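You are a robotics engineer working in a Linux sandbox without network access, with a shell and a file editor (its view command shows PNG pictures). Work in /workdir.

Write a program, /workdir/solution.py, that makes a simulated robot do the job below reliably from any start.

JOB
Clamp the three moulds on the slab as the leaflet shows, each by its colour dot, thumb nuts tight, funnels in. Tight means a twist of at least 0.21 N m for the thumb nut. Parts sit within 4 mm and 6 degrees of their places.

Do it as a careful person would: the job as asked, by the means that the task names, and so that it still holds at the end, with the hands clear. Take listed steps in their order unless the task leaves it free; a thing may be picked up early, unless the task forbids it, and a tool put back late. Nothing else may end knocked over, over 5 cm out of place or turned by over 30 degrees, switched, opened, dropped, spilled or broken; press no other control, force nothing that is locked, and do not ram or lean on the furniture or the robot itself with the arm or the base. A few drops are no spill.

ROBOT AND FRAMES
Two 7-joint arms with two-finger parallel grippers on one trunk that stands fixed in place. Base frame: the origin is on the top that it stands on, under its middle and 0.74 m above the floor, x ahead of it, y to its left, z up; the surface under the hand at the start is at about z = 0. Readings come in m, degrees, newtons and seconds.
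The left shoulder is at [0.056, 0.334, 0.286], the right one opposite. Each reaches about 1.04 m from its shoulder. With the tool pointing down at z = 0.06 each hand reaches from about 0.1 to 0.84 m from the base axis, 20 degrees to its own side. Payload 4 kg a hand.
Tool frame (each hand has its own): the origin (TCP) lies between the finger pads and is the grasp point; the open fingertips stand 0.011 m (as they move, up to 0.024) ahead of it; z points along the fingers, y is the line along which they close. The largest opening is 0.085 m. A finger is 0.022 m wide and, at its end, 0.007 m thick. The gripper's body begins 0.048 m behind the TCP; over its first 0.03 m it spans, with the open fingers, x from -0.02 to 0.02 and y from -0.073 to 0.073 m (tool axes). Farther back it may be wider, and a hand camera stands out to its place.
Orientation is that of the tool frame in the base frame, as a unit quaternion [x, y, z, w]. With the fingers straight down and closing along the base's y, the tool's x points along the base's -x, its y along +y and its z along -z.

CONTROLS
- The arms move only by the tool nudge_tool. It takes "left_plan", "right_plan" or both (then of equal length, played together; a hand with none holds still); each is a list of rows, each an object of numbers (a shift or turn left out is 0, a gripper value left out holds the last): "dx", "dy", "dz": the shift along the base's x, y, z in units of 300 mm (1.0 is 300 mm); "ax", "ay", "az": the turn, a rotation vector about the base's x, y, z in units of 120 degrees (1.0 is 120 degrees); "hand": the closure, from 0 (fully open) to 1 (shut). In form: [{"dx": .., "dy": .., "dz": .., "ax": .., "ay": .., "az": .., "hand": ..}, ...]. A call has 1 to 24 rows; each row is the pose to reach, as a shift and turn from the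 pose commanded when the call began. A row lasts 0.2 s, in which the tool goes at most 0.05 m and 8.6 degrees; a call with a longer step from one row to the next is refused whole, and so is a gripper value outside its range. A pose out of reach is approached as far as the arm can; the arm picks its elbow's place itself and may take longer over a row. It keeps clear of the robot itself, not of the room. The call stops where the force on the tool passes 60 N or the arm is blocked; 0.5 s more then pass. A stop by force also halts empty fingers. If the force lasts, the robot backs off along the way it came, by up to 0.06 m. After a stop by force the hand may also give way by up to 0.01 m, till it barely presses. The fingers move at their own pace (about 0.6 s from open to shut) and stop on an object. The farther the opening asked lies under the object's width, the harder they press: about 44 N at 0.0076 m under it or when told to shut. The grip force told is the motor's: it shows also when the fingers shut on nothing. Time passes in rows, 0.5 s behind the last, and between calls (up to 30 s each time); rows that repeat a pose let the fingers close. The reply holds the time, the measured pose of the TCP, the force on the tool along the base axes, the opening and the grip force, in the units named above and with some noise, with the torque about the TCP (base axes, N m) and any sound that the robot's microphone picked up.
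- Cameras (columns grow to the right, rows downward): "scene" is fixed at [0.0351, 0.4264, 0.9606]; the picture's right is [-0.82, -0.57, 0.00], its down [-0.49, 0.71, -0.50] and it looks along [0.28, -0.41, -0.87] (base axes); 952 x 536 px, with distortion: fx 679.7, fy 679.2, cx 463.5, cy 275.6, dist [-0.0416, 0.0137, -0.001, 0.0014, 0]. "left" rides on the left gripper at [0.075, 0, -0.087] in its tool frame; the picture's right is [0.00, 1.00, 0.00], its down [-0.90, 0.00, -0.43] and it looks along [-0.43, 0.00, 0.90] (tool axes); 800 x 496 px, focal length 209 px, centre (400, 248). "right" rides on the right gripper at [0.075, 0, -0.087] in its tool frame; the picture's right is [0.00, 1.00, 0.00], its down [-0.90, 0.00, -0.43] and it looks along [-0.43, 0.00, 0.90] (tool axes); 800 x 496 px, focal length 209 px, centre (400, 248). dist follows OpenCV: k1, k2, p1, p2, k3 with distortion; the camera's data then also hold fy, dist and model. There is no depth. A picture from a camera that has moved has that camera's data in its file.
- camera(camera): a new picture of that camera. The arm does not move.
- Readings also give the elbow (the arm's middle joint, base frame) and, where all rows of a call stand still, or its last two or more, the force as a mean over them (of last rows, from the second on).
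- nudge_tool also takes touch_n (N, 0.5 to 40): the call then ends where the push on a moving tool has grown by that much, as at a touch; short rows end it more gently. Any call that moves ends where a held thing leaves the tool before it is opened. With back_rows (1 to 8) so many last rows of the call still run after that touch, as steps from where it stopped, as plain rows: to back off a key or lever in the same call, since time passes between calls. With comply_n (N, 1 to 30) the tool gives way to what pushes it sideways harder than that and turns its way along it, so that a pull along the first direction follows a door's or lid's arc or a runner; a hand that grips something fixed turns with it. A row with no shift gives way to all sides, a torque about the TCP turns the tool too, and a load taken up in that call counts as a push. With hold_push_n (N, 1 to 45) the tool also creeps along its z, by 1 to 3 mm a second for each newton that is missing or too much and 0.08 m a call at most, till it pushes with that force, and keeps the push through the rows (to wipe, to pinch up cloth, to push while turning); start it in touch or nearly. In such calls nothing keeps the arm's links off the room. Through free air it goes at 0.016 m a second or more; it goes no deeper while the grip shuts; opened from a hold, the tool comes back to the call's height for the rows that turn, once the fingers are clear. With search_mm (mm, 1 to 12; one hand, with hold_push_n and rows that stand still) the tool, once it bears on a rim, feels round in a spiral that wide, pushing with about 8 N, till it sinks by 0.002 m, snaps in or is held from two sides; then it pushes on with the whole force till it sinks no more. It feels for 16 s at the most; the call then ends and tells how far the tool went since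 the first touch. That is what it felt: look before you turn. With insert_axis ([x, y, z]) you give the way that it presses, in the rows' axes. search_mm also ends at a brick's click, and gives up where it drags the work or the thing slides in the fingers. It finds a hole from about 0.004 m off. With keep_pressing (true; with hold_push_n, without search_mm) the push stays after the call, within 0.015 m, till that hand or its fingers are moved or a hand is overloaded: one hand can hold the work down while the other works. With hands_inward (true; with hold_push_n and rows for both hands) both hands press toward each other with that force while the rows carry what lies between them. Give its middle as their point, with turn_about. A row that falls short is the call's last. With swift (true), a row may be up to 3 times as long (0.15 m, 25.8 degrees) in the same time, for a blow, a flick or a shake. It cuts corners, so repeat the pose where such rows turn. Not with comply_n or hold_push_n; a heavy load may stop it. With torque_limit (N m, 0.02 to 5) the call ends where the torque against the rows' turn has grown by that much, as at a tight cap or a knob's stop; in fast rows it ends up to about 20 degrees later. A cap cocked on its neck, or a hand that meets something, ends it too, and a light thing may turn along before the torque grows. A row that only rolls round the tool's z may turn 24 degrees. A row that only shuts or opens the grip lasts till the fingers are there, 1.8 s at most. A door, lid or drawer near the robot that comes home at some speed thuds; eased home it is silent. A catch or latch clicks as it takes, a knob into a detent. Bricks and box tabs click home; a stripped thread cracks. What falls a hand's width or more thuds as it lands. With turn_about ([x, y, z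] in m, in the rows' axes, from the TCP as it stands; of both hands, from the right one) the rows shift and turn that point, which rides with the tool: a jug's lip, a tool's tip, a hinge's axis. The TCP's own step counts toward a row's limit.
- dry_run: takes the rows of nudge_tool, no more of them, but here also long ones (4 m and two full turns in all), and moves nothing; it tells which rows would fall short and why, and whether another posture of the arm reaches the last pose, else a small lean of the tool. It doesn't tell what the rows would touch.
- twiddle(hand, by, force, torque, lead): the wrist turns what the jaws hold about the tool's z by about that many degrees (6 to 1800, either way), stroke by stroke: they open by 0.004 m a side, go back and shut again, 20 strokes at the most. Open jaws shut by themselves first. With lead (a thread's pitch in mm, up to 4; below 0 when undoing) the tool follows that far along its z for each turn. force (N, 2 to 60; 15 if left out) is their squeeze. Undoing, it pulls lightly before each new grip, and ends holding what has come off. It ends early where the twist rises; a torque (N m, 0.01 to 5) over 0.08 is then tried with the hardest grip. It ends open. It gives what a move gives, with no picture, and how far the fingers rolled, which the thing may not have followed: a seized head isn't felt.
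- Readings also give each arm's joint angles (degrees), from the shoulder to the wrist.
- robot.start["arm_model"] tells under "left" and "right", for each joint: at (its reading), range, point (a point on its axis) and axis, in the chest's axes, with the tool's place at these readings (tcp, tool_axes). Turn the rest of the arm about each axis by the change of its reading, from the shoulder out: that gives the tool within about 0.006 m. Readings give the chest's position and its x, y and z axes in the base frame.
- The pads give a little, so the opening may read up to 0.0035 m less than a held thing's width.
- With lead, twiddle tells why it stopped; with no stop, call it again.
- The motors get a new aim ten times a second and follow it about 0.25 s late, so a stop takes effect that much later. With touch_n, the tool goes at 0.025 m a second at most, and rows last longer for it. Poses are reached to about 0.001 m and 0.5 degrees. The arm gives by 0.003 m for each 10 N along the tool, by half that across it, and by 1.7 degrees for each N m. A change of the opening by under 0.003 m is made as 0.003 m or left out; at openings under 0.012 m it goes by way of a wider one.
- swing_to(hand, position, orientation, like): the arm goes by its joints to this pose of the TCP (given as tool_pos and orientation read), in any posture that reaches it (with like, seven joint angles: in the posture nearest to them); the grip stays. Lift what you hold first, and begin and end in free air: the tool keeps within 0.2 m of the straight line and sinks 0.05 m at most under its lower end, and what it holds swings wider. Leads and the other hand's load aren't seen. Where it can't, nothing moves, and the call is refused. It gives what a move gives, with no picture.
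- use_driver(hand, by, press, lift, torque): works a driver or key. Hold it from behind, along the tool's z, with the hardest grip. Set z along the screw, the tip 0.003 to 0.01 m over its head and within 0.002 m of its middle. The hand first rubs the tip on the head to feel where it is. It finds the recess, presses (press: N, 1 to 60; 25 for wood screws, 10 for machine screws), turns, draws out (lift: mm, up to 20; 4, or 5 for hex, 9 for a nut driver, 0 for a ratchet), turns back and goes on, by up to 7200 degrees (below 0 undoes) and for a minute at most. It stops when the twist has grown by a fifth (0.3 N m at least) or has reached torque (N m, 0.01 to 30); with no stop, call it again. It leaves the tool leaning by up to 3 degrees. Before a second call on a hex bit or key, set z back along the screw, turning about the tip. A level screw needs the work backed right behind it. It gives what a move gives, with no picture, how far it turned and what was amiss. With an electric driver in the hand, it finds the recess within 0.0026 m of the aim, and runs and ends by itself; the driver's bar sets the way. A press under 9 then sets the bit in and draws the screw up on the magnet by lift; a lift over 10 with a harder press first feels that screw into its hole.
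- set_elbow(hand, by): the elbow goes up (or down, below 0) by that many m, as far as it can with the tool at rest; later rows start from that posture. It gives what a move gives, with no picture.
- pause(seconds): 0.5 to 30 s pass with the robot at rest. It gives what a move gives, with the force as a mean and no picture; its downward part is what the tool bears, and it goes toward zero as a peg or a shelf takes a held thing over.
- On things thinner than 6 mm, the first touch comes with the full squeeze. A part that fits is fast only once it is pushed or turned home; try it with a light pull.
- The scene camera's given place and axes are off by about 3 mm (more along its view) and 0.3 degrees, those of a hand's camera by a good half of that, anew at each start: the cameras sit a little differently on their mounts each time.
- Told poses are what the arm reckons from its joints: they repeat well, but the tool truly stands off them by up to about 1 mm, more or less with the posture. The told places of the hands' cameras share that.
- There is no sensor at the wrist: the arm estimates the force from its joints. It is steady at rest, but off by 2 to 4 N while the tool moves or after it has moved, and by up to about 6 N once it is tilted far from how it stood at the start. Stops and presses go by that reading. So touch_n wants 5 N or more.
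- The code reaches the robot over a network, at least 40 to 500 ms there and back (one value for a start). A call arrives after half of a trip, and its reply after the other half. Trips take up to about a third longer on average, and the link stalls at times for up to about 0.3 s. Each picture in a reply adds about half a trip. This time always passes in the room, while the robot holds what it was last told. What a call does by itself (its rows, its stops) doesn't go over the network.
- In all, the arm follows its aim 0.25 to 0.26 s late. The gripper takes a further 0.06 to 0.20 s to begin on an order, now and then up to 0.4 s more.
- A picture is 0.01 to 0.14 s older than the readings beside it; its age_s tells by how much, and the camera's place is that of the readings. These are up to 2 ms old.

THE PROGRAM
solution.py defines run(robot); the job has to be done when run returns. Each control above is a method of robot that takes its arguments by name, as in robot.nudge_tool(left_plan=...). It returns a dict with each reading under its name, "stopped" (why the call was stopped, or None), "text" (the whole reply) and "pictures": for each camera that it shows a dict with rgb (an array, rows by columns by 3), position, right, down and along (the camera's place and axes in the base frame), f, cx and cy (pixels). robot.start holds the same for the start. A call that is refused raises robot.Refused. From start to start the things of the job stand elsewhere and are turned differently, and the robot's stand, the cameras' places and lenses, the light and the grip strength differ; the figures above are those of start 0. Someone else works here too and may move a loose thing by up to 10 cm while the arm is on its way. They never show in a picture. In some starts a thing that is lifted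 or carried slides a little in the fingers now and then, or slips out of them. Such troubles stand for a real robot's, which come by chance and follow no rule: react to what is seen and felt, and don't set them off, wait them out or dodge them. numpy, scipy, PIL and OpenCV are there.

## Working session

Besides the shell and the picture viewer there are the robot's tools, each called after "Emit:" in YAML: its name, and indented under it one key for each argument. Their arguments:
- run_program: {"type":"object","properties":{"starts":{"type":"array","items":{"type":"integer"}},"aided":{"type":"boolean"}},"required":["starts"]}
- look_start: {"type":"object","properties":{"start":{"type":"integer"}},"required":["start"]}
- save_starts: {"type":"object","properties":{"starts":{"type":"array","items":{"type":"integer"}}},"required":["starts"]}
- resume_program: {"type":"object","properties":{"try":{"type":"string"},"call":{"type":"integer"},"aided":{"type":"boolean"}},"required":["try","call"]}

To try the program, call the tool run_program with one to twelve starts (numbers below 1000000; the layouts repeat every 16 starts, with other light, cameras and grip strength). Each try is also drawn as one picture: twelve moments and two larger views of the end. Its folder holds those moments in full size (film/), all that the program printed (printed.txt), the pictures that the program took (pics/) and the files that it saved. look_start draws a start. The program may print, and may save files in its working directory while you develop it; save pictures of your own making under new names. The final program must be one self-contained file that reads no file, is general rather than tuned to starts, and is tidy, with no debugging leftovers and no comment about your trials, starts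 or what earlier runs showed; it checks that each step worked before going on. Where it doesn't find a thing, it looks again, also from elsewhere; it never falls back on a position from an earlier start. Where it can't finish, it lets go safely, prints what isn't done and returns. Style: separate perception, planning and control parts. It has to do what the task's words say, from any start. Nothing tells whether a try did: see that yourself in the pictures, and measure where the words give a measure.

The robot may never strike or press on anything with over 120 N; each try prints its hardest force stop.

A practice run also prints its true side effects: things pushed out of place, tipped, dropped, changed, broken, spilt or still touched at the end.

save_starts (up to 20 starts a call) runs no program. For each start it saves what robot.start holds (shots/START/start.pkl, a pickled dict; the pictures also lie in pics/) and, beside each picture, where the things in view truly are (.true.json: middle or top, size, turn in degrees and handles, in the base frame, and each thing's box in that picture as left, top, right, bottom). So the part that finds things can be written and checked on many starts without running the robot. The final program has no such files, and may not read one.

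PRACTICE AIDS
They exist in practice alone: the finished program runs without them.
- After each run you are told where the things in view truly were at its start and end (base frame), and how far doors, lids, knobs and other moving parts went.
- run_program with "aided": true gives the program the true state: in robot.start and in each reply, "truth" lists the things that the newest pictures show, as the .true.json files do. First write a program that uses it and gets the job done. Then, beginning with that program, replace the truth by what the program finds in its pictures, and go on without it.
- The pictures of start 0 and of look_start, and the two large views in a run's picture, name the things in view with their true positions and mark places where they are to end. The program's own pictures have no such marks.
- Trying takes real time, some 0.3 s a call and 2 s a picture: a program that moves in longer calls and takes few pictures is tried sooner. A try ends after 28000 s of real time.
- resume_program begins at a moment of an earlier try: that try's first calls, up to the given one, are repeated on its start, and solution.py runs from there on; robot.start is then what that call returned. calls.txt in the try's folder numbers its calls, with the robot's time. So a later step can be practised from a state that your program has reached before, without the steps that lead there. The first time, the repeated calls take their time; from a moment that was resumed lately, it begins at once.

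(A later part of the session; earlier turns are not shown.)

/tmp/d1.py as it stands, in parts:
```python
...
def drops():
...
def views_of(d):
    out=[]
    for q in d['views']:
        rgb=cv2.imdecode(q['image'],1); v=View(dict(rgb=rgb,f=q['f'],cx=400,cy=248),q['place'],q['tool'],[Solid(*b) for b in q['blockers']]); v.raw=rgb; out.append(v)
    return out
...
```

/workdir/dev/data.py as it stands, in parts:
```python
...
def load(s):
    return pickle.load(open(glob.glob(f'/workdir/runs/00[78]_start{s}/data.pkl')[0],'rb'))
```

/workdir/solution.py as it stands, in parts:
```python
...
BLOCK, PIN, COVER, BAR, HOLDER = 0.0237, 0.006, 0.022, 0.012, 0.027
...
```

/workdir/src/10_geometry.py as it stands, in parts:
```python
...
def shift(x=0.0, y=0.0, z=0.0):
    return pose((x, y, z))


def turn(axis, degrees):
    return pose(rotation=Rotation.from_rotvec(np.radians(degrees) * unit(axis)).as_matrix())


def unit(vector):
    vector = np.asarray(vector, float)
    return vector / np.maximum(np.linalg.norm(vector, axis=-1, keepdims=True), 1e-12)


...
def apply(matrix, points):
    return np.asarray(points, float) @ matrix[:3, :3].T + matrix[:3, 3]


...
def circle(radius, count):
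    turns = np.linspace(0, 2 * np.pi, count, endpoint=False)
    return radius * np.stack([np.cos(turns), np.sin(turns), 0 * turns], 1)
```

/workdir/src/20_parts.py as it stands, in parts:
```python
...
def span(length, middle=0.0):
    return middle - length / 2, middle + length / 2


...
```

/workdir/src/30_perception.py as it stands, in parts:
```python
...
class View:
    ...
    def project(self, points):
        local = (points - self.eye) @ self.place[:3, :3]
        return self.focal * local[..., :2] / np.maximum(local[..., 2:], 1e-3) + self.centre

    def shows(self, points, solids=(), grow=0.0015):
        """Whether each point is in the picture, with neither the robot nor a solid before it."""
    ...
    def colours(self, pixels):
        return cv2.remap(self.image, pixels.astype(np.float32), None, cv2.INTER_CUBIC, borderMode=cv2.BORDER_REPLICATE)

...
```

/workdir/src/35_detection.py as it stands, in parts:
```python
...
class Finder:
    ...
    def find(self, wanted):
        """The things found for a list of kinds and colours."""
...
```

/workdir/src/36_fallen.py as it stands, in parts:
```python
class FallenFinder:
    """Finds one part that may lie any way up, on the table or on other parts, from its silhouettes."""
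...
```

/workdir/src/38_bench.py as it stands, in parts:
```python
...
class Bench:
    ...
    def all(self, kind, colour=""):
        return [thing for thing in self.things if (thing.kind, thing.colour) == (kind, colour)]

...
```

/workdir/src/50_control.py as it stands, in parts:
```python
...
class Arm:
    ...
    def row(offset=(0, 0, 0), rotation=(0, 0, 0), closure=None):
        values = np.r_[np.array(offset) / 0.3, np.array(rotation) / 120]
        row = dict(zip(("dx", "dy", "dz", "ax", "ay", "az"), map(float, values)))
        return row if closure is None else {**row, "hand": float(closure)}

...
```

```bash
cd /workdir && cat src/45_transfers.py src/50_control.py src/70_job.py
```

```text
@dataclass(eq=False)
class Grasp:
    tool: np.ndarray  # the tool's pose in the part's frame
    width: float
    cost: float


@dataclass
class Seat:
    """Where a part goes: poses on an anchor (or on the table), and how deep it slides in."""

    anchor: Thing | None
    places: list
    depth: float = 0.0

    def pose(self, place):
        return self.anchor.pose @ place if self.anchor else place


@dataclass(eq=False)
class Stance:
    """An arm's posture straight above a pose of the tool, and the opening that fits there."""

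    joints: np.ndarray
    tool: np.ndarray
    rise: float
    opening: float
    cost: float


@dataclass
class Transfer:
    side: str
    grasp: Grasp
    pick: Stance
    put: Stance
    seat: Seat
    place: np.ndarray
    cost: float


def turns_of(place, count):
    return [place @ turn(Z, yaw) for yaw in np.arange(count) * 360 / count]


def grasps_of(thing):
    """The ways to take a part: across its sides, with the hand leaning about the closing line."""
    length, width = thing.shape.size[:2]
    pitches, offsets, closings = (0, 15, -15, 30, -30, 45, -45, 58, -58), (0,), [(0, width), (180, width)]
    floor = {"frame": 0.0025, "bar": 0.0025, "block": RAIL + 0.0025}.get(thing.kind, 0.0045)
    if thing.kind in ("frame", "bar"):
        offsets = (0, 0.03, -0.03, 0.06, -0.06)
    elif thing.kind in ("block", "cover"):
        closings += [(90, length), (270, length)]
    elif thing.kind == "nut":
        closings = [(yaw, width) for yaw in range(0, 360, 60)]
    elif is_lying(thing):
        pitches, offsets = [sign * pitch for pitch in range(10, 120, 12) for sign in (1, -1)], (0, -0.007)
    else:
        closings = [(yaw, width) for yaw in range(0, 360, 30)]
    grasps = []
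    for (yaw, across), pitch, offset in itertools.product(closings, pitches, offsets):
        tool, lean = turn(Z, yaw) @ DOWN @ turn(Y, pitch), np.radians(pitch)
        if thing.kind == "funnel":
            depth, point = 0.009, (0, 0, CUP + offset)
        else:
            depth, point = 0.005, (offset, 0, floor + 0.005 * np.cos(lean) + FINGER_WIDTH / 2 * abs(np.sin(lean)))
        tool = pose(point) @ tool @ shift(z=depth - finger_reach(across))
        cost = abs(offset) / (0.005 if thing.kind == "funnel" else 0.03) + (across != width)
        grasps.append(Grasp(tool, across, cost))
    return grasps


class Planner:
    """Chooses the arm, the grasp and the postures for moving one part; the idle arm is taken to be parked."""

    STEEPEST = 62
    CARRY_HEIGHT = STUD_TOP + 0.025

    def __init__(self, bench, chains, parks, postures, thing):
        self.bench, self.thing, self.postures, self.known = bench, thing, postures, {}
        self.others = [other for other in bench.things if other is not thing]
        self.spaces = {side: Space(chains[side], self.others, bench.clutter, chains[other], parks[other])
                       for side, other in itertools.permutations(chains)}

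    def stances(self, side, place, grasp, taking):
        """The stances for taking the part from a place or for leaving it there, the best first."""
        tool = place @ grasp.tool
        key = (side, taking, grasp.width, *np.round(tool[:3].ravel(), 4))
            self.known[key] = []
            lean = angle(tool[:3, 2], -Z)
            rises = (max(self.CARRY_HEIGHT - place[2, 3], 0.06), 0.045) if lean < self.STEEPEST else ()
            gaps = (0.018, 0.011, 0.006) if taking else (0.008, 0.005)
            for (lower, rise), (tighter, gap) in itertools.product(enumerate(rises), enumerate(gaps)):
                joints, costs = self.spaces[side].stances(tool, rise, hand_balls(grasp.width + gap))
                costs += (lean / 25) ** 1.5 + lower + 0.7 * tighter
                self.known[key] = [Stance(joints[i], tool, rise, grasp.width + gap, costs[i]) for i in np.argsort(costs)[:3]]
                if len(joints):
                    break

    def transfers(self, start, seat, holds):
        """Transfers from a pose to a seat with some of these (side, grasp), the cheapest first."""
        found = []
        for side, grasp in holds:
            floor = grasp.cost + (angle((start @ grasp.tool)[:3, 2], -Z) / 25) ** 1.5
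            if floor > min([transfer.cost for transfer in found], default=np.inf):
                continue
            for pick, place in itertools.product(self.stances(side, start, grasp, True), seat.places):
                for put in self.stances(side, seat.pose(place), grasp, False):
                    travel = np.abs(pick.joints - self.postures[side]).max() / 5 + np.abs(put.joints - pick.joints).max() / 3
                    found.append(Transfer(side, grasp, pick, put, seat, place, grasp.cost + pick.cost + put.cost + travel))
        return sorted(found, key=lambda transfer: transfer.cost)

    def holds(self, thing, square=False):
        """Pairs of side and grasp, those with the hand most upright first; square ones are along the part's axis."""
        grasps = [grasp for grasp in grasps_of(thing) if not square or angle(grasp.tool[:3, 2], -Z) < 1]
        grasps.sort(key=lambda grasp: grasp.cost + angle((thing.pose @ grasp.tool)[:3, 2], -Z) / 25)
        return [(side, grasp) for grasp in grasps for side in self.spaces]

    def routable(self, transfers):
        """The first transfer for which there are routes to the part and on to its seat."""
        for transfer in transfers[:40:2]:
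            space, pick, put = self.spaces[transfer.side], transfer.pick, transfer.put
            loaded = np.vstack([hand_balls(transfer.grasp.width), load_balls(self.thing.kind, inverse(transfer.grasp.tool))])
            if (space.route(pick.joints, put.joints, loaded)
                    and space.route(self.postures[transfer.side], pick.joints, hand_balls(pick.opening))):
                return transfer
        return None

    def direct(self, seat):
        square = self.thing.kind == "nut" and seat.anchor is not None
        return self.routable(self.transfers(self.thing.pose, seat, self.holds(self.thing, square)))

    def relay(self, seat):
        """A transfer to a free spot on the table from which the part can be taken to its seat."""
        takes = [(stances[0].cost + grasp.cost, side, grasp) for side, grasp in self.holds(self.thing)
                 if (stances := self.stances(side, self.thing.pose, grasp, True))]
        takes = [hold[1:] for hold in sorted(takes, key=lambda hold: hold[0])[:6]]
        found = []
        for spot in self.free_spots() if takes else ():
            staged = Thing(self.thing.kind, spot)
            first = self.transfers(self.thing.pose, Seat(None, [spot]), takes)
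            second = first and self.transfers(spot, seat, self.holds(staged, staged.kind == "nut")[:16])
            if second:
                first[0].cost += second[0].cost
                found.append(first[0])
            if len(found) == 8:
                break
        return self.routable(sorted(found * 2, key=lambda transfer: transfer.cost))

    def free_spots(self):
        """Poses for the part on bare table, those at a handy reach and near both ends of its way first."""
        solids, slab = solids_of(self.others) + TRUNK, self.bench.one("slab")
        solids += [space.chain.column for space in self.spaces.values()]
        rest = lying_funnel((0, 0, 0.019), 0) if is_lying(self.thing) else np.eye(4)
        spots = grid(((0.15, 0.66), (-0.55, 0.56)), 0.04).reshape(-1, 3)
        room = np.min([solid.gap(spots + 0.01 * Z) for solid in solids] + [self.bench.clutter.gap(spots)], 0)
        reach = np.min([np.abs(np.linalg.norm((spots - space.chain.shoulder)[:, :2], axis=1) - 0.4) for space in self.spaces.values()], 0)
        costs = (np.linalg.norm(spots - self.thing.middle, axis=1) + np.linalg.norm(spots - slab.middle, axis=1)
                 + 2 * reach - 3 * np.minimum(room, 0.09))
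        chosen = []
        for spot in spots[np.argsort(costs)]:
            if len(chosen) < 12 and all(np.linalg.norm(spot - other) > 0.07 for other in chosen):
                for place in turns_of(pose(spot), 8):
                    points = apply(place @ rest, self.thing.shape.edges[::2, :3])
                    clearance = min([solid.gap(points).min() for solid in solids] + [self.bench.clutter.gap(points).min()])
                    if clearance > 0.025 and self.bench.clutter.is_over_table(1.3 * points - 0.3 * spot):
                        if not chosen or (chosen[-1] != spot).any():
                            chosen.append(spot)
                        yield place @ rest


# ============================================================================
# Control: the arms' moves, grips and pictures
# ============================================================================

class Trouble(Exception):
    """A step did not go as planned."""


class Link:
    """Passes calls to the robot and keeps its latest readings."""

    def __init__(self, robot):
        self.robot, self.readings = robot, robot.start

    def call(self, control, **arguments):
        try:
            reply = getattr(self.robot, control)(**arguments)
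        except self.robot.Refused as refusal:
            raise Trouble(f"{control} was refused: {refusal}") from refusal
        if "left_tool_pos" in reply:
            self.readings = reply
        return reply


class Arm:
    """One arm with its gripper and its camera."""

    def __init__(self, link, side):
        self.link, self.side = link, side
        start = link.robot.start
        self.chain = Chain(start["arm_model"][side], np.array(start["chest position"]))
        self.other = self.mount_error = None
        self.bias = np.zeros(3)  # of the tool's reading against the camera's told place

    def reading(self, name):
        return self.link.readings[f"{self.side}_{name}"]

    @property
    def pose(self):
        return pose(self.reading("tool_pos") + self.bias, Rotation.from_quat(self.reading("orientation")).as_matrix())

    @property
    def joints(self):
        return np.radians(self.reading("joint angles"))

    @property
    def opening(self):
        return float(self.reading("finger_gap"))

    @staticmethod
    def row(offset=(0, 0, 0), rotation=(0, 0, 0), closure=None):
        values = np.r_[np.array(offset) / 0.3, np.array(rotation) / 120]
        row = dict(zip(("dx", "dy", "dz", "ax", "ay", "az"), map(float, values)))
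        return row if closure is None else {**row, "hand": float(closure)}

    def play(self, rows, **options):
        return self.link.call("nudge_tool", **{f"{self.side}_plan": rows}, **options)

    def nudge(self, offset=(0, 0, 0), rotation=(0, 0, 0), step=0.035, **options):
        """Shift and turn the tool; returns why it stopped early, or None."""
        offset, rotation = np.array(offset, float), np.array(rotation, float)
        count = int(max(np.linalg.norm(offset) / step, np.linalg.norm(rotation) / 7)) + 1
        calls = (count - 1) // 24 + 1
        shares = np.arange(1, -(-count // calls) + 1) / -(-count // calls) / calls
        for _ in range(calls):
            reply = self.play([self.row(share * offset, share * rotation) for share in shares], **options)
            if reply["stopped"]:
                return reply["stopped"]
        return None

    def move(self, target, step=0.035):
        """Go straight to a pose through free air."""
        stopped = self.nudge(*difference(self.pose, target), step)
        offset, rotation = difference(self.pose, target)
        if stopped or np.linalg.norm(offset) > 0.005 or np.linalg.norm(rotation) > 2:
            raise Trouble(f"the {self.side} hand did not get there ({stopped or 'out of reach'})")

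    def swing(self, joints):
        """Go by the joints to a posture, in stages short enough to keep near the straight line."""
        start, end = self.joints, joints
        way = self.chain.forward(np.linspace(start, end, 21))[2][:, :3, 3]
        bow = np.linalg.norm(way - np.linspace(way[0], way[-1], 21), axis=1).max()
        if bow > 0.12 or way[:, 2].min() < min(way[0, 2], way[-1, 2]) - 0.025:
            self.swing((start + end) / 2)
            self.swing(end)
            return
        target = self.chain.tool_at(end)
        reply = self.link.call("swing_to", hand=self.side, position=target[:3, 3].tolist(), like=np.degrees(end).tolist(),
                               orientation=Rotation.from_matrix(target[:3, :3]).as_quat().tolist())
        if reply["stopped"] or distance(self.pose, target) > 0.01:
            raise Trouble(f"the {self.side} arm did not finish its swing ({reply['stopped']})")

    def align(self, target, tolerance=0.0003):
        """Take out the small error that a move leaves."""
        for _ in range(3):
            offset, rotation = difference(self.pose, target)
            if np.linalg.norm(offset) < tolerance and np.linalg.norm(rotation) < 0.25:
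                return
            self.nudge(offset, rotation)

    def lower(self, height, step, force=8):
        """Go straight down to a height, or until the hand meets something; returns by how much it fell short."""
        stopped = self.nudge((0, 0, height - self.pose[2, 3]), step=step, touch_n=force)
        return max(self.pose[2, 3] - height, 1e-6) if stopped else 0.0

    def feel_in(self, width):
        """Let the held part bear lightly on a rim and feel round, so many millimetres wide, until it sinks."""
        self.play([self.row()] * 2, hold_push_n=8, search_mm=width, insert_axis=[0, 0, -1])

    def set_opening(self, opening):
        self.play([self.row(closure=np.clip(1 - opening / FULL_OPENING, 0, 1))] * 2)

    def look(self):
        """A view from the hand's camera."""
        picture = self.link.call("camera", camera=self.side)["pictures"][self.side]
        axes = np.column_stack([picture[name] for name in ("right", "down", "along")])
        place = pose(picture["position"], Rotation.from_matrix(axes).as_matrix())
        tool = place @ inverse(CAMERA_MOUNT)
        self.bias = tool[:3, 3] - self.reading("tool_pos")
        blockers = [solid.moved(tool) for solid in hand_solids(self.opening)] + self.chain.blockers(self.joints)[:-1]
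        blockers += self.other.chain.blockers(self.other.joints) + [Solid(s.place, s.half + 0.004, s.is_round) for s in TRUNK]
        return View(picture, place if self.mount_error is None else place @ self.mount_error, tool, blockers)


# ============================================================================
# The job
# ============================================================================

def run(robot):
    fitter = Fitter(robot)
    bench = fitter.bench
    fitter.take_stock()
    slab, bar, holder = bench.one("slab"), bench.one("bar"), bench.one("holder")

    def fit(kind, colour, seat):
        for _ in range(5):
            if bench.missing():
                bench.find_missing(fitter.survey())
            thing = next((thing for thing in bench.all(kind, colour) if not thing.fitted), None)
            if thing is None:
                raise Trouble(f"no {colour} {kind}")
            try:
                fitter.move_part(thing, seat)
                thing.fitted = True
                return
            except Trouble as trouble:
                LOG("TROUBLE", trouble)
                fitter.recover()
                if fitter.held:
                    raise
        raise Trouble(f"gave up on {colour} {kind}")

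    try:
        fit("frame", "", Seat(slab, turns_of(shift(z=SLAB_TOP), 2), STUD_TOP - SLAB_TOP))
        frame = bench.one("frame")
        for colour, x in zip(bench.dots, STATIONS):
            x = np.sign(frame.pose[:3, 0] @ slab.pose[:3, 0]) * x
            fit("block", colour, Seat(frame, turns_of(shift(x), 2), RAIL))
        for colour in bench.dots:
            fit("cover", colour, Seat(bench.one("block", colour), turns_of(shift(z=BLOCK), 2), PIN))
        for funnel in bench.all("funnel"):
            if bar.solids()[0].gap(apply(funnel.pose, funnel.shape.edges[:, :3]) * [1, 1, 0] + 0.005 * Z).min() < 0.004:
                free = [x for x in STATIONS if all(np.linalg.norm((other.middle - apply(holder.pose, (x, 0, 0)))[:2]) > 0.04
                                                   for other in bench.all("funnel") if other is not funnel)]
                fitter.move_part(funnel, Seat(holder, [p for x in free for p in turns_of(shift(x, 0, HOLDER - SPOUT), 12)], SPOUT))
        fit("bar", "", Seat(slab, turns_of(shift(z=SLAB_TOP + POST), 2), STUD_TOP - SLAB_TOP - POST))
        for x in (-STUD_X, STUD_X):
            fit("nut", "", Seat(slab, turns_of(shift(x, 0, BAR_TOP), 12), STUD_TOP - BAR_TOP))
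        bar = bench.one("bar")
        for x in STATIONS:
            fit("funnel", "", Seat(bar, turns_of(shift(x, 0, BAR - SPOUT), 12), SPOUT))
    except Trouble as trouble:
        print("not done:", trouble)
```

```bash
cd /workdir && cat src/60_skills.py dev/hooks.py dev/drops.py build.sh dev/table.py dev/show.sh
```

```text
# ============================================================================
# Control: looking round, taking parts and seating them
# ============================================================================

SURVEY_HEIGHT = 0.33
SURVEY_SPOTS = ((0.28, 0.12), (0.56, 0.13), (0.53, 0.48), (0.27, 0.6))  # for the left hand; it parks at the last


class Fitter:
    """The skills of the job, carried out with whichever arm suits."""

    def __init__(self, robot):
        link = Link(robot)
        self.arms = {side: Arm(link, side) for side in ("left", "right")}
        self.arms["left"].other, self.arms["right"].other = self.arms["right"], self.arms["left"]
        self.bench, self.parks = Bench(), {}
        self.held = self.in_hand = self.working = None

    # Getting about

    def space(self, arm):
        things = [thing for thing in self.bench.things if thing is not self.held]
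        return Space(arm.chain, things, self.bench.clutter, arm.other.chain, arm.other.joints)

    def travel(self, arm, joints):
        """Bring the arm, with what it holds, to a posture: straight if that ends near it, else by swings."""
        space, target, balls = self.space(arm), arm.chain.tool_at(joints), hand_balls(arm.opening)
        if self.held:
            balls = np.vstack([balls, load_balls(self.held.kind, self.in_hand)])
        end, room = space.glide(arm.joints[None], arm.pose, target, balls)
        needed = min(0.02, space.room(np.array([arm.joints, joints]), balls).min() - 0.002)
        if room[0] > max(needed, 0) and np.abs(end[0] - joints).max() < 0.15:
            arm.move(target)
            return
        route = space.route(arm.joints, joints, balls)
        if route is None:
            raise Trouble(f"the {arm.side} arm has no free way")
        for stop in route:
            arm.swing(stop)

    def visit(self, arm, *targets):
        """Go to the handiest of some poses of the tool; returns whether one could be reached."""
        space, options = self.space(arm), []
        for target in targets:
            joints, costs = space.stances(target, 0.0, hand_balls(arm.opening))
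            options += zip(costs + np.abs(joints - arm.joints).max(1, initial=0) / 3, joints)
        if options:
            self.travel(arm, min(options, key=lambda option: option[0])[1])
        return bool(options)

    def park(self, arm):
        if np.abs(arm.joints - self.parks[arm.side]).max() > 0.2:
            self.travel(arm, self.parks[arm.side])

    def take_arm(self, side):
        """The arm, with its camera calibrated and the other arm out of its way."""
        arm = self.arms[side]
        self.park(arm.other)
        if arm.mount_error is None:
            self.calibrate(arm)
        return arm

    # Looking round

    def survey(self):
        """Views of the whole table from both hands, which end parked."""
        views = []
        for arm in self.arms.values():
            arm.move(shift(z=max(SURVEY_HEIGHT - arm.pose[2, 3], 0)) @ arm.pose)
        for arm in sorted(self.arms.values(), key=lambda arm: abs(arm.pose[1, 3])):
            sign = 1 if arm.side == "left" else -1
            for x, y in SURVEY_SPOTS:
                if self.visit(arm, shift(x, sign * y, SURVEY_HEIGHT) @ turn(Z, sign * 90) @ DOWN):
                    views.append(arm.look())
            self.parks[arm.side] = arm.joints
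        return views

    def take_stock(self):
        views = self.survey()
        self.bench.find_missing(views)
        self.bench.map_clutter(views)
        if self.bench.missing():
            raise Trouble(f"missing {self.bench.missing()}")

    def calibrate(self, arm):
        """Find how the hand's camera sits by looking at the slab with the hand turned three ways."""
        slab, space, balls = self.bench.one("slab"), self.space(arm), hand_balls(arm.opening)
        plans = []
        for height, reach in itertools.product((0.14, 0.2, 0.27), (0, 0.08, -0.08, 0.16)):
            outward = unit((slab.middle - arm.chain.shoulder) * [1, 1, 0])
            for place in turns_of(pose(slab.pose[:3, 3] + reach * outward + height * Z) @ turn(Z, yaw_of(slab.pose)), 8):
                joints, costs = space.stances(place @ DOWN, 0.0, balls)
                for sense in (1, -1) if len(joints) else ():
                    end, room = space.glide(joints, place @ DOWN, place @ turn(Z, sense * 170) @ DOWN, balls)
                    plans += [(cost + np.abs(start - arm.joints).max() / 3, start, sense)
                              for start, cost, free in zip(joints, costs, room) if free > 0.02]
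            if plans:
                break
        else:
            arm.mount_error = np.eye(4)
            return
        _, start, sense = min(plans, key=lambda plan: plan[0])
        self.travel(arm, start)
        views = [arm.look()]
        for _ in range(2):
            arm.move(pose(arm.pose[:3, 3]) @ turn(Z, sense * 85) @ pose(rotation=arm.pose[:3, :3]))
            views.append(arm.look())
        result = estimate_mount(views, slab, self.bench.near(slab.middle, 0.3, slab))
        arm.mount_error = result[0] if result else np.eye(4)
        LOG("mount", arm.side, result and P6(result[0]), result and P6(result[1]))
        if result:
            self.bench.move_slab(result[1])

    # Taking a part

    def pick(self, arm, thing, transfer):
        stance, grasp = transfer.pick, transfer.grasp
        arm.set_opening(stance.opening)
        self.travel(arm, stance.joints)
        for height in (0.04, 0.04):
            view = arm.look()
            shown = self.bench.review(view, thing)
            DRAW(view, self.bench.things, "pick")
            goal = thing.pose @ grasp.tool
            offset, rotation = difference(stance.tool, goal)
            LOG("pick", thing.name, shown, D(offset, rotation))
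            if not shown or np.linalg.norm(offset) > 0.012 or np.linalg.norm(rotation) > 12:
                raise Trouble(f"the {thing.name} is not where it was")
            arm.move(shift(z=height) @ goal)
        arm.align(shift(z=height) @ goal)
        if arm.lower(goal[2, 3] + 0.003, 0.004) or arm.lower(goal[2, 3], 0.0015):
            arm.nudge((0, 0, 0.04))
            raise Trouble(f"the fingers met something at the {thing.name}")
        arm.align(goal, 0.0005)
        LOG("at grasp", D(*difference(arm.pose, goal)))
        arm.set_opening(0.0)
        LOG("gripped", arm.opening, grasp.width, arm.reading("gripper_force"), arm.reading("contact_force"))
        self.held, self.in_hand = thing, inverse(grasp.tool)
        self.check_hold(arm, grasp)
        arm.move(shift(z=stance.rise) @ goal, 0.02)
        self.check_hold(arm, grasp, arm.look())

    def check_hold(self, arm, grasp, view=None):
        """Make sure that the part is in the fingers and, given a view, measure how it sits there."""
        if abs(arm.opening - grasp.width + 0.001) > 0.004:
            raise Trouble(f"the {self.held.name} is not in the fingers")
        if view:
            self.held.pose = view.tool @ self.in_hand
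            solids = self.bench.near(view.tool[:3, 3], 0.1, self.held)
            fit = fit_outline([view], self.held, solids, spread_of(2, 0.7, 2, 0.5, 3, 0.5), view.tool @ shift(z=0.015))
            self.in_hand = inverse(view.tool) @ fit.pose
            self.held.pose = fit.pose
            LOG("in hand", P6(shift(z=-0.015) @ self.in_hand @ grasp.tool @ shift(z=0.015)), "agr %.2f" % fit.agreement, fit.points, (fit.errors * [1e3, 1e3, 1e3, 57, 57, 57]).round(2))

    # Seating a part

    def aim(self, arm, transfer):
        """The pose of the tool that puts the part in its seat, from a fresh view of both."""
        view, thing, seat = arm.look(), self.held, transfer.seat
        self.check_hold(arm, transfer.grasp, view)
        base = self.bench.sight(view, seat.anchor) if seat.anchor else np.eye(4)
        DRAW(view, self.bench.things, "aim")
        if base is None:
            raise Trouble(f"the {seat.anchor.name} is not where it was")
        target = base @ transfer.place
        if thing.kind in ("nut", "funnel") and tilt_of(target) < 30:
            upright = inverse(along(thing.pose[:3, 2])) @ pose(rotation=thing.pose[:3, :3])
            target = pose(target[:3, 3], upright[:3, :3])
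        return target @ inverse(self.in_hand)

    def line_up(self, arm, transfer, height):
        """Bring the held part to a height above its seat; returns the tool's pose for the seat itself."""
        for _ in range(3):
            goal = self.aim(arm, transfer)
            above = shift(z=height) @ goal
            offset, rotation = difference(arm.pose, above)
            LOG("line up", D(offset, rotation))
            if np.linalg.norm(offset[:2]) > 0.004 or np.linalg.norm(rotation) > 2:
                arm.move(shift(z=max(-offset[2], 0)) @ above)
            if np.linalg.norm(offset) < 0.003 and np.linalg.norm(rotation) < 1.5:
                arm.align(above)
                break
            arm.move(above, 0.015)
        return goal

    def slide_in(self, arm, goal, depth):
        """Lower the part into its seat, feeling round where it catches; returns whether it got to the bottom."""
        bottom = goal[2, 3]
        for attempt in range(4):
            for height, step in ((depth - 0.005, 0.001), (0.003, 0.002), (-0.002, 0.001)):
                if bottom + height < arm.pose[2, 3] and arm.lower(bottom + height, step):
                    break
            LOG("lowered", D(*difference(goal, arm.pose)), arm.reading("contact_force"))
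            if arm.pose[2, 3] - bottom < 0.0018:
                return True
            if attempt < 3:
                arm.feel_in(3)
                LOG("felt", D(*difference(goal, arm.pose)), arm.reading("contact_force"))
        return False

    def put(self, arm, transfer):
        thing, seat = self.held, transfer.seat
        self.travel(arm, transfer.put.joints)
        for _ in range(3):
            goal = self.line_up(arm, transfer, seat.depth + 0.005)
            if self.slide_in(arm, goal, seat.depth):
                break
            DRAW(arm.look(), self.bench.things, "stuck")
            arm.nudge((0, 0, goal[2, 3] + seat.depth + 0.01 - arm.pose[2, 3]), step=0.008)
        else:
            raise Trouble(f"the {thing.name} does not go in")
        self.let_go(arm, transfer)

    def let_go(self, arm, transfer):
        thing = self.held
        arm.set_opening(transfer.put.opening)
        self.held = None
        arm.nudge((0, 0, transfer.put.rise), step=0.02)
        view = arm.look()
        self.bench.is_seated(view, thing, transfer.seat, transfer.place)
        DRAW(view, self.bench.things, "after")

    def screw_on(self, arm, transfer):
        thing, seat = self.held, transfer.seat
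        self.travel(arm, transfer.put.joints)
        goal = self.line_up(arm, transfer, seat.depth + 0.004)
        short = arm.lower(goal[2, 3] + 0.003, 0.001)
        LOG("nut touch", short, D(*difference(goal, arm.pose)), arm.reading("contact_force"))
        DRAW(arm.look(), self.bench.things, "nut")
        for _ in range(4):
            reply = arm.link.call("twiddle", hand=arm.side, by=1800, force=15, torque=0.32, lead=1.25)
            LOG("twiddle", reply["text"].split("clock")[0], D(*difference(goal, arm.pose)))
            DRAW(arm.look(), self.bench.things, "nut")
            if reply["stopped"]:
                break
        self.let_go(arm, transfer)

    def recover(self):
        """After a trouble, give up a part that is no longer in the fingers and look for it."""
        arm, thing = self.working, self.held
        if thing and arm.opening < 0.02:
            LOG("DROPPED", thing.name, P6(arm.pose))
            self.bench.things.remove(thing)
            self.held = None
            arm.set_opening(FULL_OPENING)
            place = (arm.pose @ self.in_hand)[:3, 3]
            arm.nudge((0, 0, max(0.17 - arm.pose[2, 3], 0)))
            self.look_for(arm, place)

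    def look_round(self, arm, place):
        """Views of a place from three sides."""
        views, bearing = [], yaw_of(arm.pose @ DOWN)
        for side in (0, 120, 240):
            poses = [shift(*place[:2], height) @ turn(Z, bearing + side + aside) @ shift(x=-back) @ DOWN
                     for height, back, aside in itertools.product((0.17, 0.27), (0.04, 0.12), (0, 35, -35))]
            if self.visit(arm, *poses[:3]) or self.visit(arm, *poses[3:]):
                views.append(arm.look())
        return views

    def look_for(self, arm, place):
        views = [arm.look()]
        area = [span(0.5, middle) for middle in place[:2]]
        self.bench.find_missing(views, area)
        DRAW(views[-1], self.bench.things, "search")
        if self.bench.missing():
            self.bench.find_missing(views + self.survey())

    def move_part(self, thing, seat):
        for _ in range(3):
            chains = {side: arm.chain for side, arm in self.arms.items()}
            planner = Planner(self.bench, chains, self.parks, {side: arm.joints for side, arm in self.arms.items()}, thing)
            transfer = planner.direct(seat) or planner.relay(seat)
            if transfer is None:
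                raise Trouble(f"no way to move the {thing.name}")
            LOG("=== transfer", thing.name, transfer.side, round(transfer.cost, 1), transfer.seat is seat, "lean %.0f %.0f" % (angle(transfer.pick.tool[:3, 2], -Z), angle(transfer.put.tool[:3, 2], -Z)))
            arm = self.working = self.take_arm(transfer.side)
            self.pick(arm, thing, transfer)
            if thing.kind == "nut" and transfer.seat is seat:
                self.screw_on(arm, transfer)
            else:
                self.put(arm, transfer)
            if transfer.seat is seat:
                return



import pickle as _pickle
_log=open('log.txt','w'); _state={'clock':0,'n':0,'calls':0}
def LOG(*a): print('%4.0f #%d'%(_state['clock'],_state['calls']),*a,file=_log,flush=True)
def D(o,r): return 'd[%s] r[%s]'%(' '.join('%.1f'%v for v in np.array(o)*1e3),' '.join('%.1f'%v for v in r))
def P6(T): return D(*difference(np.eye(4),T))
def DRAW(view,things,tag):
    _state['n']+=1; k=2
    im=cv2.resize((255*(view.image/255).clip(0,1)**0.75).astype(np.uint8)[:,:,::-1],None,fx=k,fy=k,interpolation=cv2.INTER_CUBIC)
    for t in things:
        rows=t.shape.outline(apply(inverse(t.pose),view.eye)); P=apply(t.pose,rows[:,:3])
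        ok=view.shows(P,solids_of(things,t))
        for u in view.project(P[ok]): cv2.circle(im,tuple(np.round(((u+.5)*k-.5)*4).astype(int).tolist()),4,(0,0,255),-1,shift=2)
    cv2.imwrite('o%03d_%s.jpg'%(_state['n'],tag),im[:800,250:1350])
    _pickle.dump(dict(image=view.rgb,f=view.focal,place=view.place,tool=view.tool,blockers=[(s.place,s.half,s.is_round) for s in view.blockers],things=[(t.kind,t.pose,t.colour,t.fitted) for t in things],call=_state['calls']),open('o%03d.pkl'%_state['n'],'wb'))
    LOG('  pic o%03d'%_state['n'])
_vinit=View.__init__
def _vi(self,picture,*a): _vinit(self,picture,*a); self.rgb=cv2.imencode('.png',picture['rgb'])[1]
View.__init__=_vi
_call=Link.call
def _c(self,control,**a):
    r=_call(self,control,**a); _state['clock']=self.readings['clock']; _state['calls']+=1
    if r.get('stopped'): LOG('  stopped',control,r['stopped'])
    for w in ('leant','heard','sound','out of reach'):
        if w in r['text'] and control!='dry_run': i=r['text'].index(w); LOG('  TEXT',r['text'][max(0,i-60):i+100].replace('\n',' '))
    return r
Link.call=_c
def run(robot):
    f=Fitter(robot); bench=f.bench; f.take_stock(); rng=np.random.default_rng(int(abs(bench.one('slab').pose[0,3])*1e6))
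    order=[t for t in bench.things if t.kind in('block','cover','nut')]+bench.all('funnel')+[bench.one('frame'),bench.one('bar')]
    order=[t for i,t in enumerate(order) if i not in (0,3,10)]
    out=[]
    for t in order:
        try:
            chains={s:a.chain for s,a in f.arms.items()}
            pl=Planner(bench,chains,f.parks,{s:a.joints for s,a in f.arms.items()},t)
            tr=pl.routable(pl.transfers(t.pose,Seat(None,[t.pose]),pl.holds(t)[:30]))
            if tr is None: continue
            arm=f.take_arm(tr.side)
            try:
                f.pick(arm,t,tr)
                d=(bench.one('slab').middle-t.middle)*[1,1,0]; L=min(np.linalg.norm(d),rng.uniform(0.04,0.16)); d=unit(d)*L+[0,0,0.02]
                w=rng.normal(size=3)*([4,4,4] if t.kind in('frame','bar') else [14,14,8]); w*=min(1,30/np.linalg.norm(w))
                arm.play([arm.row(d*i/6,w*i/6,0.0 if i>3 else None) for i in range(1,7)]+[arm.row(d,w,0.0)]*3)
            except Trouble as e:
                LOG('TROUBLE',e)
                if not f.held: continue
                arm.set_opening(FULL_OPENING)
            if t in bench.things: bench.things.remove(t)
            f.held=None; place=arm.pose[:3,3].copy()
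            arm.nudge((0,0,max(0.17-arm.pose[2,3],0)))
            views=f.look_round(arm,place)
            r=robot.camera(camera=arm.side)
            out.append(dict(kind=t.kind,colour=t.colour,place=place,truth=r.get('truth'),things=[(o.kind,o.pose.copy(),o.colour,o.fitted) for o in bench.things],
              views=[dict(image=v.rgb,f=v.focal,place=v.place,tool=v.tool,blockers=[(s.place,s.half,s.is_round) for s in v.blockers],things=[]) for v in views]))
            _pickle.dump(out,open('drops.pkl','wb'))
            LOG('dropped',t.name,len(views))
        except Trouble as e:
            LOG('TROUBLE2',e); f.held=None
cd /workdir; cat src/*.py dev/hooks.py $1 > solution.py; python3 -m py_compile solution.py
import sys,re,glob
for f in sys.argv[1:]:
    print(f); cur=None
    def flush():
        if cur: print(' ',' | '.join(cur))
    for l in open(f+'/log.txt'):
        w=l.split(None,2); t=w[2].strip()
        if t.startswith('=== transfer'): flush(); cur=[w[0]+' '+t[13:].replace('True ','').replace('lean ','L')]; n=0
        elif cur is None: continue
        elif t.startswith('gripped'): cur.append('g%.1f'%(1e3*float(t.split()[1])))
        elif t.startswith('in hand'):
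            n+=1
            if n==2: cur.append(re.sub(r' \[.*','',t[8:]).replace('agr ',''))
        elif t.startswith('felt'): cur.append('F'+re.search(r'd(\[.*?\])',t).group(1))
        elif t.startswith('lowered'): cur.append('l'+re.search(r'd\[.*? (\S+)\]',t).group(1))
        elif t.startswith('after:') and 'slab' not in t: cur.append('A '+re.search(r'\d\.\d\d.*r\[.*?\]',t).group(0))
        elif t.startswith(('TROUBLE','DROPPED')): cur.append(t[:60])
    flush()
# usage: show.sh log [from-regex] [exclude-regex]
grep -v "${3:-pic o\|in hand\|pick \|at grasp\|sight\|line up}" $1 | sed 's/stopped nudge_tool stopped in//; s/; the commanded.*//; s/the force on the tool changed by as much as was asked/touch/; s/it sank and bears again, or is held from two sides/sank/; s/ hand)/)/; s/ \[0\.[0-9 .]*\]$//' | cut -c1-170 | awk "/${2:-.}/{f=1} f"
```

```bash
cd /workdir && cat /tmp/two.sh /tmp/both.sh /tmp/d1.py /tmp/d3.py /tmp/t7.py dev/lib.py; nproc; ls runs | tail -22; ls runs/013_start177 | head -20
```

```text
s=$1; shift; (OMP_NUM_THREADS=1 OPENBLAS_NUM_THREADS=1 python3 $s 0 "$@" > /tmp/o0.txt 2>&1 &  OMP_NUM_THREADS=1 OPENBLAS_NUM_THREADS=1 python3 $s 1 "$@" > /tmp/o1.txt 2>&1; wait); cat /tmp/o0.txt /tmp/o1.txt
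export OMP_NUM_THREADS=1 OPENBLAS_NUM_THREADS=1; (python3 $1 $(seq 160 167) > /tmp/a.txt 2>&1 &  python3 $1 $(seq 168 175) > /tmp/b.txt 2>&1; wait); cat /tmp/a.txt /tmp/b.txt
exec(open('/workdir/dev/lib.py').read())
NAMES={'frame':'pocket frame','bar':'clamp bar','nut':'thumb nut','funnel':'small funnel','slab':'clamping slab','holder':'funnel holder'}
def drops():
  for run in sorted(glob.glob('/workdir/runs/013_*')):
    seen={}
    for i,d in enumerate(pickle.load(open(run+'/drops.pkl','rb'))):
        name=NAMES.get(d['kind']) or '%s mould %s'%(d['colour'],d['kind'])
        T=d['truth']; T=T['things'] if isinstance(T,dict) else T
        known=[Thing(*t) for t in d['things']]
        c=[t for t in T if t['name']==name and all(np.linalg.norm(k.middle[:2]-t['centre'][:2])>0.015 for k in known if k.kind==d['kind'] and k.colour==d['colour'])]
        d['all']=c; d['run']=run[-3:]; d['i']=i; d['known']=known
        d['earlier']=[t for t in c if any(np.linalg.norm(np.array(t['centre'])-s)<0.02 for s in seen.get(name,[]))]
        new=[t for t in c if t not in d['earlier']]
        d['true']=new[0] if new else None
        seen.setdefault(name,[]).extend(np.array(t['centre']) for t in new)
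        yield d
def views_of(d):
    out=[]
    for q in d['views']:
        rgb=cv2.imdecode(q['image'],1); v=View(dict(rgb=rgb,f=q['f'],cx=400,cy=248),q['place'],q['tool'],[Solid(*b) for b in q['blockers']]); v.raw=rgb; out.append(v)
    return out
if __name__=='__main__':
  by={}
  for d in drops():
    t=d['true']
    by.setdefault(d['kind'],[]).append('%s.%d:'%(d['run'],d['i'])+('?' if t is None else 't%d z%d r%d v%d'%(t['tilt'],t['foot_top_z'][0]*1e3,1e2*np.linalg.norm(d['place'][:2]-t['centre'][:2]),len(d['views']))))
  for k,v in by.items(): print(k,'; '.join(v))
import sys
__name__='x'
exec(open('/tmp/d1.py').read())
part=int(sys.argv[1]); only=sys.argv[2:]
for n,d in enumerate(drops()):
    key='%s.%d'%(d['run'],d['i'])
    if n%2!=part or (only and key not in only and d['kind'] not in only): continue
    V=views_of(d); t0=time.time()
    # earlier dropped parts are not in the known list: add them as rough obstacles
    known=list(d['known'])
    T=d['truth']; T=T['things'] if isinstance(T,dict) else T
    for t in T:
        k=t['name'].split()[-1]; c=t['name'].split()[0] if k in SOFT else ''
        if k in SHAPES and t is not d['true'] and not any(o.kind==k and np.linalg.norm(o.middle[:2]-t['centre'][:2])<0.015 for o in known):
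            known.append(Thing(k,pose(t['centre'])@turn(Z,t['yaw'])@turn(Y,t['tilt'] if k in ROUND else 0)@shift(z=-SHAPES[k].size[2]/2),c))
    F=FallenFinder(V,[span(0.6,m) for m in d['place'][:2]],known,d['kind'],d['colour']); r=F.find(); t=d['true']
    if r is None: print(key,d['kind'],'NONE t%d'%t['tilt'],[round(m,2) for m,_ in F.results]); continue
    mid=apply(r.pose,t['size'][2]/2*Z); e=np.linalg.norm(mid-t['centre'])*1e3; te=tilt_of(r.pose)-t['tilt']
    if d['kind']=='bar' and t['tilt']>100: te=180-t['tilt']-tilt_of(r.pose)
    print(key,d['kind'],'t%d'%t['tilt'],'err %.0f %.0f'%(e,te),'BAD' if e>5 or abs(te)>10 else '','%.0fs'%(time.time()-t0),sorted([round(float(m),2) for m,_ in F.results if m],reverse=True)[:3],str(getattr(r,'dbg','')).replace('np.float64',''))
exec(open('/workdir/dev/lib.py').read())
import os
def bench_of(s):
    d=load(s); fn=f'/tmp/bench{s}.pkl'
    if os.path.exists(fn): b=pickle.load(open(fn,'rb'))
    else:
        vs=mkviews(d,lambda p:p['tag']=='survey'); b=Bench(); b.find_missing(vs); b.map_clutter(vs); pickle.dump(b,open(fn,'wb'))
    ch={k:Chain(d['model'][k],np.array(d['chest'])) for k in('left','right')}
    r=[p for p in d['shots'] if p['tag']=='survey'][-1]['read']; parks={k:np.radians(r[k+'_joint angles']) for k in ch}
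    return b,ch,parks
def steps(b):
    slab=b.one('slab'); fr=b.one('frame'); bar=b.one('bar')
    yield fr,Seat(slab,turns_of(shift(z=SLAB_TOP),2),0.07)
    for c,x in zip(b.dots,STATIONS): yield b.one('block',c),Seat(slab,turns_of(shift(x,0,SLAB_TOP),2),0.012)
    for c in b.dots: yield b.one('cover',c),Seat(b.one('block',c),turns_of(shift(z=BLOCK),2),0.006)
    h=b.one('holder')
    for f in b.all('funnel'):
        if bar.solids()[0].gap(apply(f.pose,f.shape.edges[:,:3])*[1,1,0]+0.005*Z).min()<0.004:
            free=[x for x in STATIONS if all(np.linalg.norm((o.middle-apply(h.pose,(x,0,0)))[:2])>0.04 for o in b.all('funnel') if o is not f)]
            yield f,Seat(h,[p for x in free for p in turns_of(shift(x,0,HOLDER-SPOUT),12)],0.016)
    yield bar,Seat(slab,turns_of(shift(z=SLAB_TOP+POST),2),0.024)
    for n,x in zip(b.all('nut'),(-STUD_X,STUD_X)): yield n,Seat(slab,turns_of(shift(x,0,BAR_TOP),12),0.012)
    for f,x in zip(b.all('funnel'),STATIONS): yield f,Seat(bar,turns_of(shift(x,0,BAR-SPOUT),12),0.016)
for s in map(int,sys.argv[1:]):
    b,ch,parks=bench_of(s); post=dict(parks); out=[]
    for t,seat in steps(b):
        for k in range(3):
            t0=time.time(); P=Planner(b,ch,parks,post,t); tr=P.direct(seat); rel=False
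            if tr is None: tr=P.relay(seat); rel=True
            if tr is None: out.append(f'**{t.name} FAIL {t.middle[:2].round(2)}**'); t.pose=seat.pose(seat.places[0]); break
            out.append('%s%s %s c%.1f l%d/%d %.0fs'%('RELAY ' if rel else '',t.name[:1]+t.kind[:3],tr.side[0],tr.cost,angle(tr.pick.tool[:3,2],-Z)+.5,angle(tr.put.tool[:3,2],-Z)+.5,time.time()-t0))
            t.pose=tr.seat.pose(tr.place); post=dict(parks); post[tr.side]=tr.put.joints
            if not rel: break
    print(s,'; '.join(out),flush=True)
import sys, glob, pickle, time; sys.path.insert(0,'/workdir/dev')
for _f in sorted(glob.glob('/workdir/src/*.py')): exec(compile(open(_f).read(),_f,'exec'))
from data import load
LOG=DRAW=lambda *a:None
def D(o,r): return 'd[%s] r[%s]'%(' '.join('%.1f'%v for v in np.array(o)*1e3),' '.join('%.1f'%v for v in r))
def P6(T): return D(*difference(np.eye(4),T))
_run=run
exec(open('/workdir/dev/collect.py').read().split('def run')[0])
def mkview(p,mount=np.eye(4)):
    side=p['cam']; r=p['read']
    tool=pose(r[side+'_tool_pos'],Rotation.from_quat(r[side+'_orientation']).as_matrix())
    place=pose(p['position'],Rotation.from_matrix(np.column_stack([p['right'],p['down'],p['along']])).as_matrix())
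    return View(p,place@mount,tool,[s.moved(tool) for s in hand_solids(r[side+'_finger_gap'])]+TRUNK)
def draw(view,things,scale=2,solids=()):
    im=cv2.resize((255*(view.image/255).clip(0,1)**0.75).astype(np.uint8)[:,:,::-1],None,fx=scale,fy=scale,interpolation=cv2.INTER_CUBIC)
    for t in things:
        rows=t.shape.outline(apply(inverse(t.pose),view.eye)); P=apply(t.pose,rows[:,:3])
        ok=view.shows(P,[s for o in things if o is not t for s in o.solids()]+list(solids))
        for u in view.project(P[ok]): cv2.circle(im,tuple(np.round(((u+.5)*scale-.5)*4).astype(int)),4,(0,0,255),-1,shift=2)
    return im
WANTED=[(k,'') for k in('slab','frame','bar','holder','nut','nut','funnel','funnel','funnel')]+[(k,c) for k in('block','cover') for c in COLOURS]
def mkviews(d,sel):
    ch={s:Chain(d['model'][s],np.array(d['chest'])) for s in('left','right')}; out=[]
    for p in d['shots']:
        if p['cam']=='scene' or not sel(p): continue
        v=mkview(p); v.blockers=v.blockers[:-5]+[Solid(s.place,s.half+0.006,s.is_round) for s in TRUNK]
        for s,c in ch.items():
            pts,_,tool=c.forward(np.radians(p['read'][s+'_joint angles'])[None]); pts=pts[0]
            v.blockers+=[Solid.rod(c.shoulder*[1,1,0],c.shoulder+0.06*Z,0.058),Solid.rod(pts[1],pts[3],0.065),Solid.rod(pts[3],pts[5],0.06)]
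            if s!=p['cam']: v.blockers.append(Solid.rod(pts[5],apply(tool[0],0.03*Z),0.1))
        out.append(v)
    return out
def loadpic(f):
    d=pickle.load(open(f,'rb')); rgb=cv2.imdecode(d['image'],1)
    v=View(dict(rgb=rgb,f=d.get('f',209.),cx=400,cy=248),d['place'],d['tool'],[Solid(*b) for b in d['blockers']]); v.raw=rgb
    return v,[Thing(*t) for t in d['things']]
2
008_start170
008_start172
008_start173
008_start174
008_start175
009_start166
009_start172
009_start174
010_start172
011_start172
012_start164
012_start165
012_start166
012_start172
013_start177
013_start180
013_start181
013_start182
013_start183
013_start188
013_start190
013_start191
calls.txt
drops.pkl
film
film.png
log.txt
o001.pkl
o001_pick.jpg
o002.pkl
o002_pick.jpg
o003.pkl
o003_pick.jpg
o004.pkl
o004_pick.jpg
o005.pkl
o005_pick.jpg
o006.pkl
o006_pick.jpg
o007.pkl
o007_pick.jpg
o008.pkl
```

```bash
cd /workdir && grep -h "twiddle\|nut touch" runs/01[0-2]_start166/log.txt | cut -c1-420
```

```text
 570 #324 nut touch 0.004420151675979714 d[-0.3 -0.5 7.4] r[-0.3 -0.3 -0.0] [0.1, -1.6, -0.6]
 636 #326 twiddle  d[-0.8 -0.5 5.3] r[-0.2 0.6 170.3]
 695 #328 twiddle  d[-0.6 -1.3 3.8] r[0.6 -0.4 170.9]
 760 #330   stopped twiddle the twist at the wrist rose to the torque asked for
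 760 #330 twiddle  d[-0.9 -0.7 3.4] r[0.8 0.6 -44.5]
 794 #359 nut touch 0.004502239935267036 d[-0.7 -0.3 7.5] r[0.2 -0.1 0.0] [-0.3, -1.6, 0.6]
 856 #361 twiddle  d[-0.8 0.7 4.6] r[0.0 0.2 -140.5]
 928 #363 twiddle  d[-1.4 -0.3 3.4] r[-0.8 -0.8 -140.7]
 980 #365   stopped twiddle the twist at the wrist rose to the torque asked for
 980 #365 twiddle  d[-2.0 -1.2 2.1] r[-0.7 -0.3 30.4]
```

```bash
cd /workdir && cat > /tmp/d4.py <<'E'
import sys
__name__='x'
exec(open('/tmp/d1.py').read())
part=int(sys.argv[1]); out=[]
for n,d in enumerate(drops()):
    if n%2!=part or d['kind'] not in SOFT: continue
    key='%s.%d'%(d['run'],d['i']); V=views_of(d); t=d['true']
    F=FallenFinder(V,[span(0.6,m) for m in d['place'][:2]],list(d['known']),d['kind'],d['colour']); r=F.find()
    out.append((key,d['kind'],d['colour'],t['tilt'],r.pose,n))
pickle.dump(out,open('/tmp/soft%d.pkl'%part,'wb'))
E
bash /tmp/two.sh /tmp/d4.py; cat > /tmp/d5.py <<'E'
__name__='x'
exec(open('/tmp/d1.py').read())
DD=list(drops()); R=pickle.load(open('/tmp/soft0.pkl','rb'))+pickle.load(open('/tmp/soft1.pkl','rb'))
tiles=[]
for key,kind,col,tilt,P,n in sorted(R,key=lambda r:(r[1],r[3])):
    V=views_of(DD[n]); h=BLOCK if kind=='block' else COVER; row=[]
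    for Q in (P,P@shift(z=h)@turn(X,180)):
        best=max(V,key=lambda v: unit(v.eye-apply(Q,h*Z))@Q[:3,2]); f=unit(best.eye-apply(Q,h*Z))@Q[:3,2]
        if f<0.15: continue
        g=np.stack(np.broadcast_arrays(np.linspace(-.028,.028,84)[None],np.linspace(-.024,.024,72)[:,None],h),-1)
        im=best.colours(best.project(apply(Q,g))).clip(0,255).astype(np.uint8)[:,:,::-1].copy()
        im=cv2.copyMakeBorder(im,14,2,2,2,cv2.BORDER_CONSTANT); cv2.putText(im,'%s%d %.1f'%(kind[0],tilt,f),(2,11),0,0.38,(255,255,255)); tiles.append(im)
while len(tiles)%12: tiles.append(0*tiles[0])
cv2.imwrite('/tmp/v.png',np.vstack([np.hstack(tiles[i:i+12]) for i in range(0,len(tiles),12)]))
E
python3 /tmp/d5.py
```

```text
(no output)
```

View /tmp/v.png

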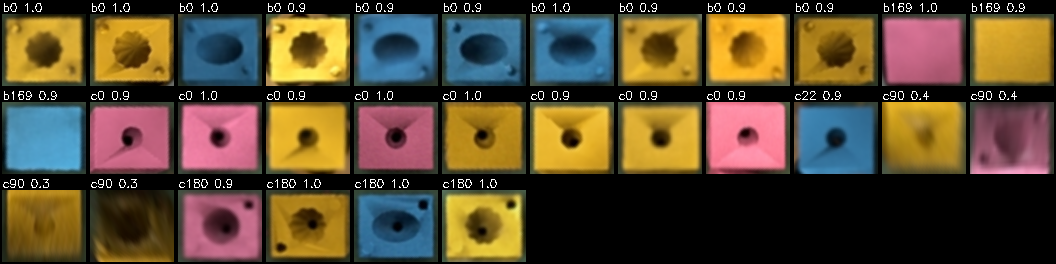

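```bash
cd /workdir && cat > /tmp/d5.py <<'E'
__name__='x'
exec(open('/tmp/d1.py').read())
DD=list(drops()); R=pickle.load(open('/tmp/soft0.pkl','rb'))+pickle.load(open('/tmp/soft1.pkl','rb'))
for key,kind,col,tilt,P,n in sorted(R,key=lambda r:(r[1],r[3])):
    V=views_of(DD[n]); h=BLOCK if kind=='block' else COVER; row=[]
    for Q in (P,P@shift(z=h)@turn(X,180)):
      for v in V:
        f=unit(v.eye-apply(Q,h*Z))@Q[:3,2]
        if f<0.2 or not v.shows(apply(Q,circle(0.017,24)+h*Z)).all(): continue
        L=lambda r: np.log(v.colours(v.project(apply(Q,circle(r,24)+h*Z))[None])[0].mean(1).clip(0)+4)
        rim=np.median(L(0.0175)); row.append('%.1f:%.2f/%.2f'%(f,rim-L(0.003).mean(),rim-L(0.0095).mean()))
      row.append('|')
    print(kind[0],int(tilt),' '.join(row))
E
python3 /tmp/d5.py
```

```text
b 0 1.0:1.15/0.92 0.9:1.31/1.05 0.7:1.45/1.03 | |
b 0 0.8:0.40/0.55 0.9:0.75/0.83 1.0:0.76/0.73 | |
b 0 0.9:1.12/0.95 0.8:0.90/0.89 1.0:0.61/0.64 | |
b 0 0.9:1.64/1.12 0.8:0.97/0.90 0.9:1.24/0.93 | |
b 0 0.8:0.70/0.66 0.9:0.78/0.73 0.8:0.95/0.69 | |
b 0 0.8:0.55/0.61 0.9:0.62/0.66 0.9:1.05/0.89 | |
b 0 1.0:1.01/0.67 0.9:1.22/0.80 0.9:0.45/0.48 | |
b 0 0.8:0.75/0.70 0.9:0.48/0.56 0.9:1.10/0.86 | |
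b 0 0.8:0.47/0.58 0.9:0.58/0.59 0.9:1.18/0.84 | |
b 0 0.9:0.68/0.75 0.9:0.82/0.78 0.9:1.21/0.90 | |
b 169 | 0.8:-0.02/-0.01 0.8:-0.03/-0.02 1.0:-0.03/-0.02 |
b 169 | 0.8:-0.03/-0.02 0.9:-0.03/-0.02 0.9:-0.03/-0.02 |
b 169 | 0.8:-0.01/0.01 0.8:-0.02/-0.00 0.9:-0.01/-0.01 |
c 0 0.9:1.36/0.04 0.8:0.79/0.06 0.9:1.28/0.02 | |
c 0 1.0:1.65/-0.00 0.8:1.05/0.03 0.9:1.06/-0.00 | |
c 0 0.9:0.83/0.04 0.9:1.43/0.05 0.8:0.58/0.04 | |
c 0 | 1.0:1.79/0.02 0.7:0.56/0.03 |
c 0 | 0.9:1.44/0.04 0.8:0.48/0.02 1.0:1.33/0.04 |
c 0 | 0.9:1.66/-0.00 0.9:1.42/0.03 0.9:1.23/0.01 |
c 0 | 0.9:1.82/0.07 0.8:1.13/0.06 0.9:1.10/0.06 |
c 0 0.6:0.52/0.03 0.9:1.05/0.01 0.8:1.17/0.01 | |
c 22 0.9:1.43/0.03 0.5:0.47/0.04 0.6:0.70/0.04 | |
c 90 0.4:0.44/0.05 | |
c 90 | 0.4:0.36/0.31 |
c 90 0.3:0.20/-0.01 | 0.2:0.23/0.23 0.3:0.85/0.67 |
c 180 | 0.8:0.72/0.76 0.8:0.72/0.75 0.9:1.48/0.86 |
c 180 | 0.9:0.67/0.65 1.0:1.29/0.68 0.8:1.35/1.14 |
c 180 | 1.0:1.64/0.67 0.9:0.71/0.61 |
c 180 | 1.0:1.30/0.80 0.9:1.24/0.86 0.8:1.50/1.17 |
```

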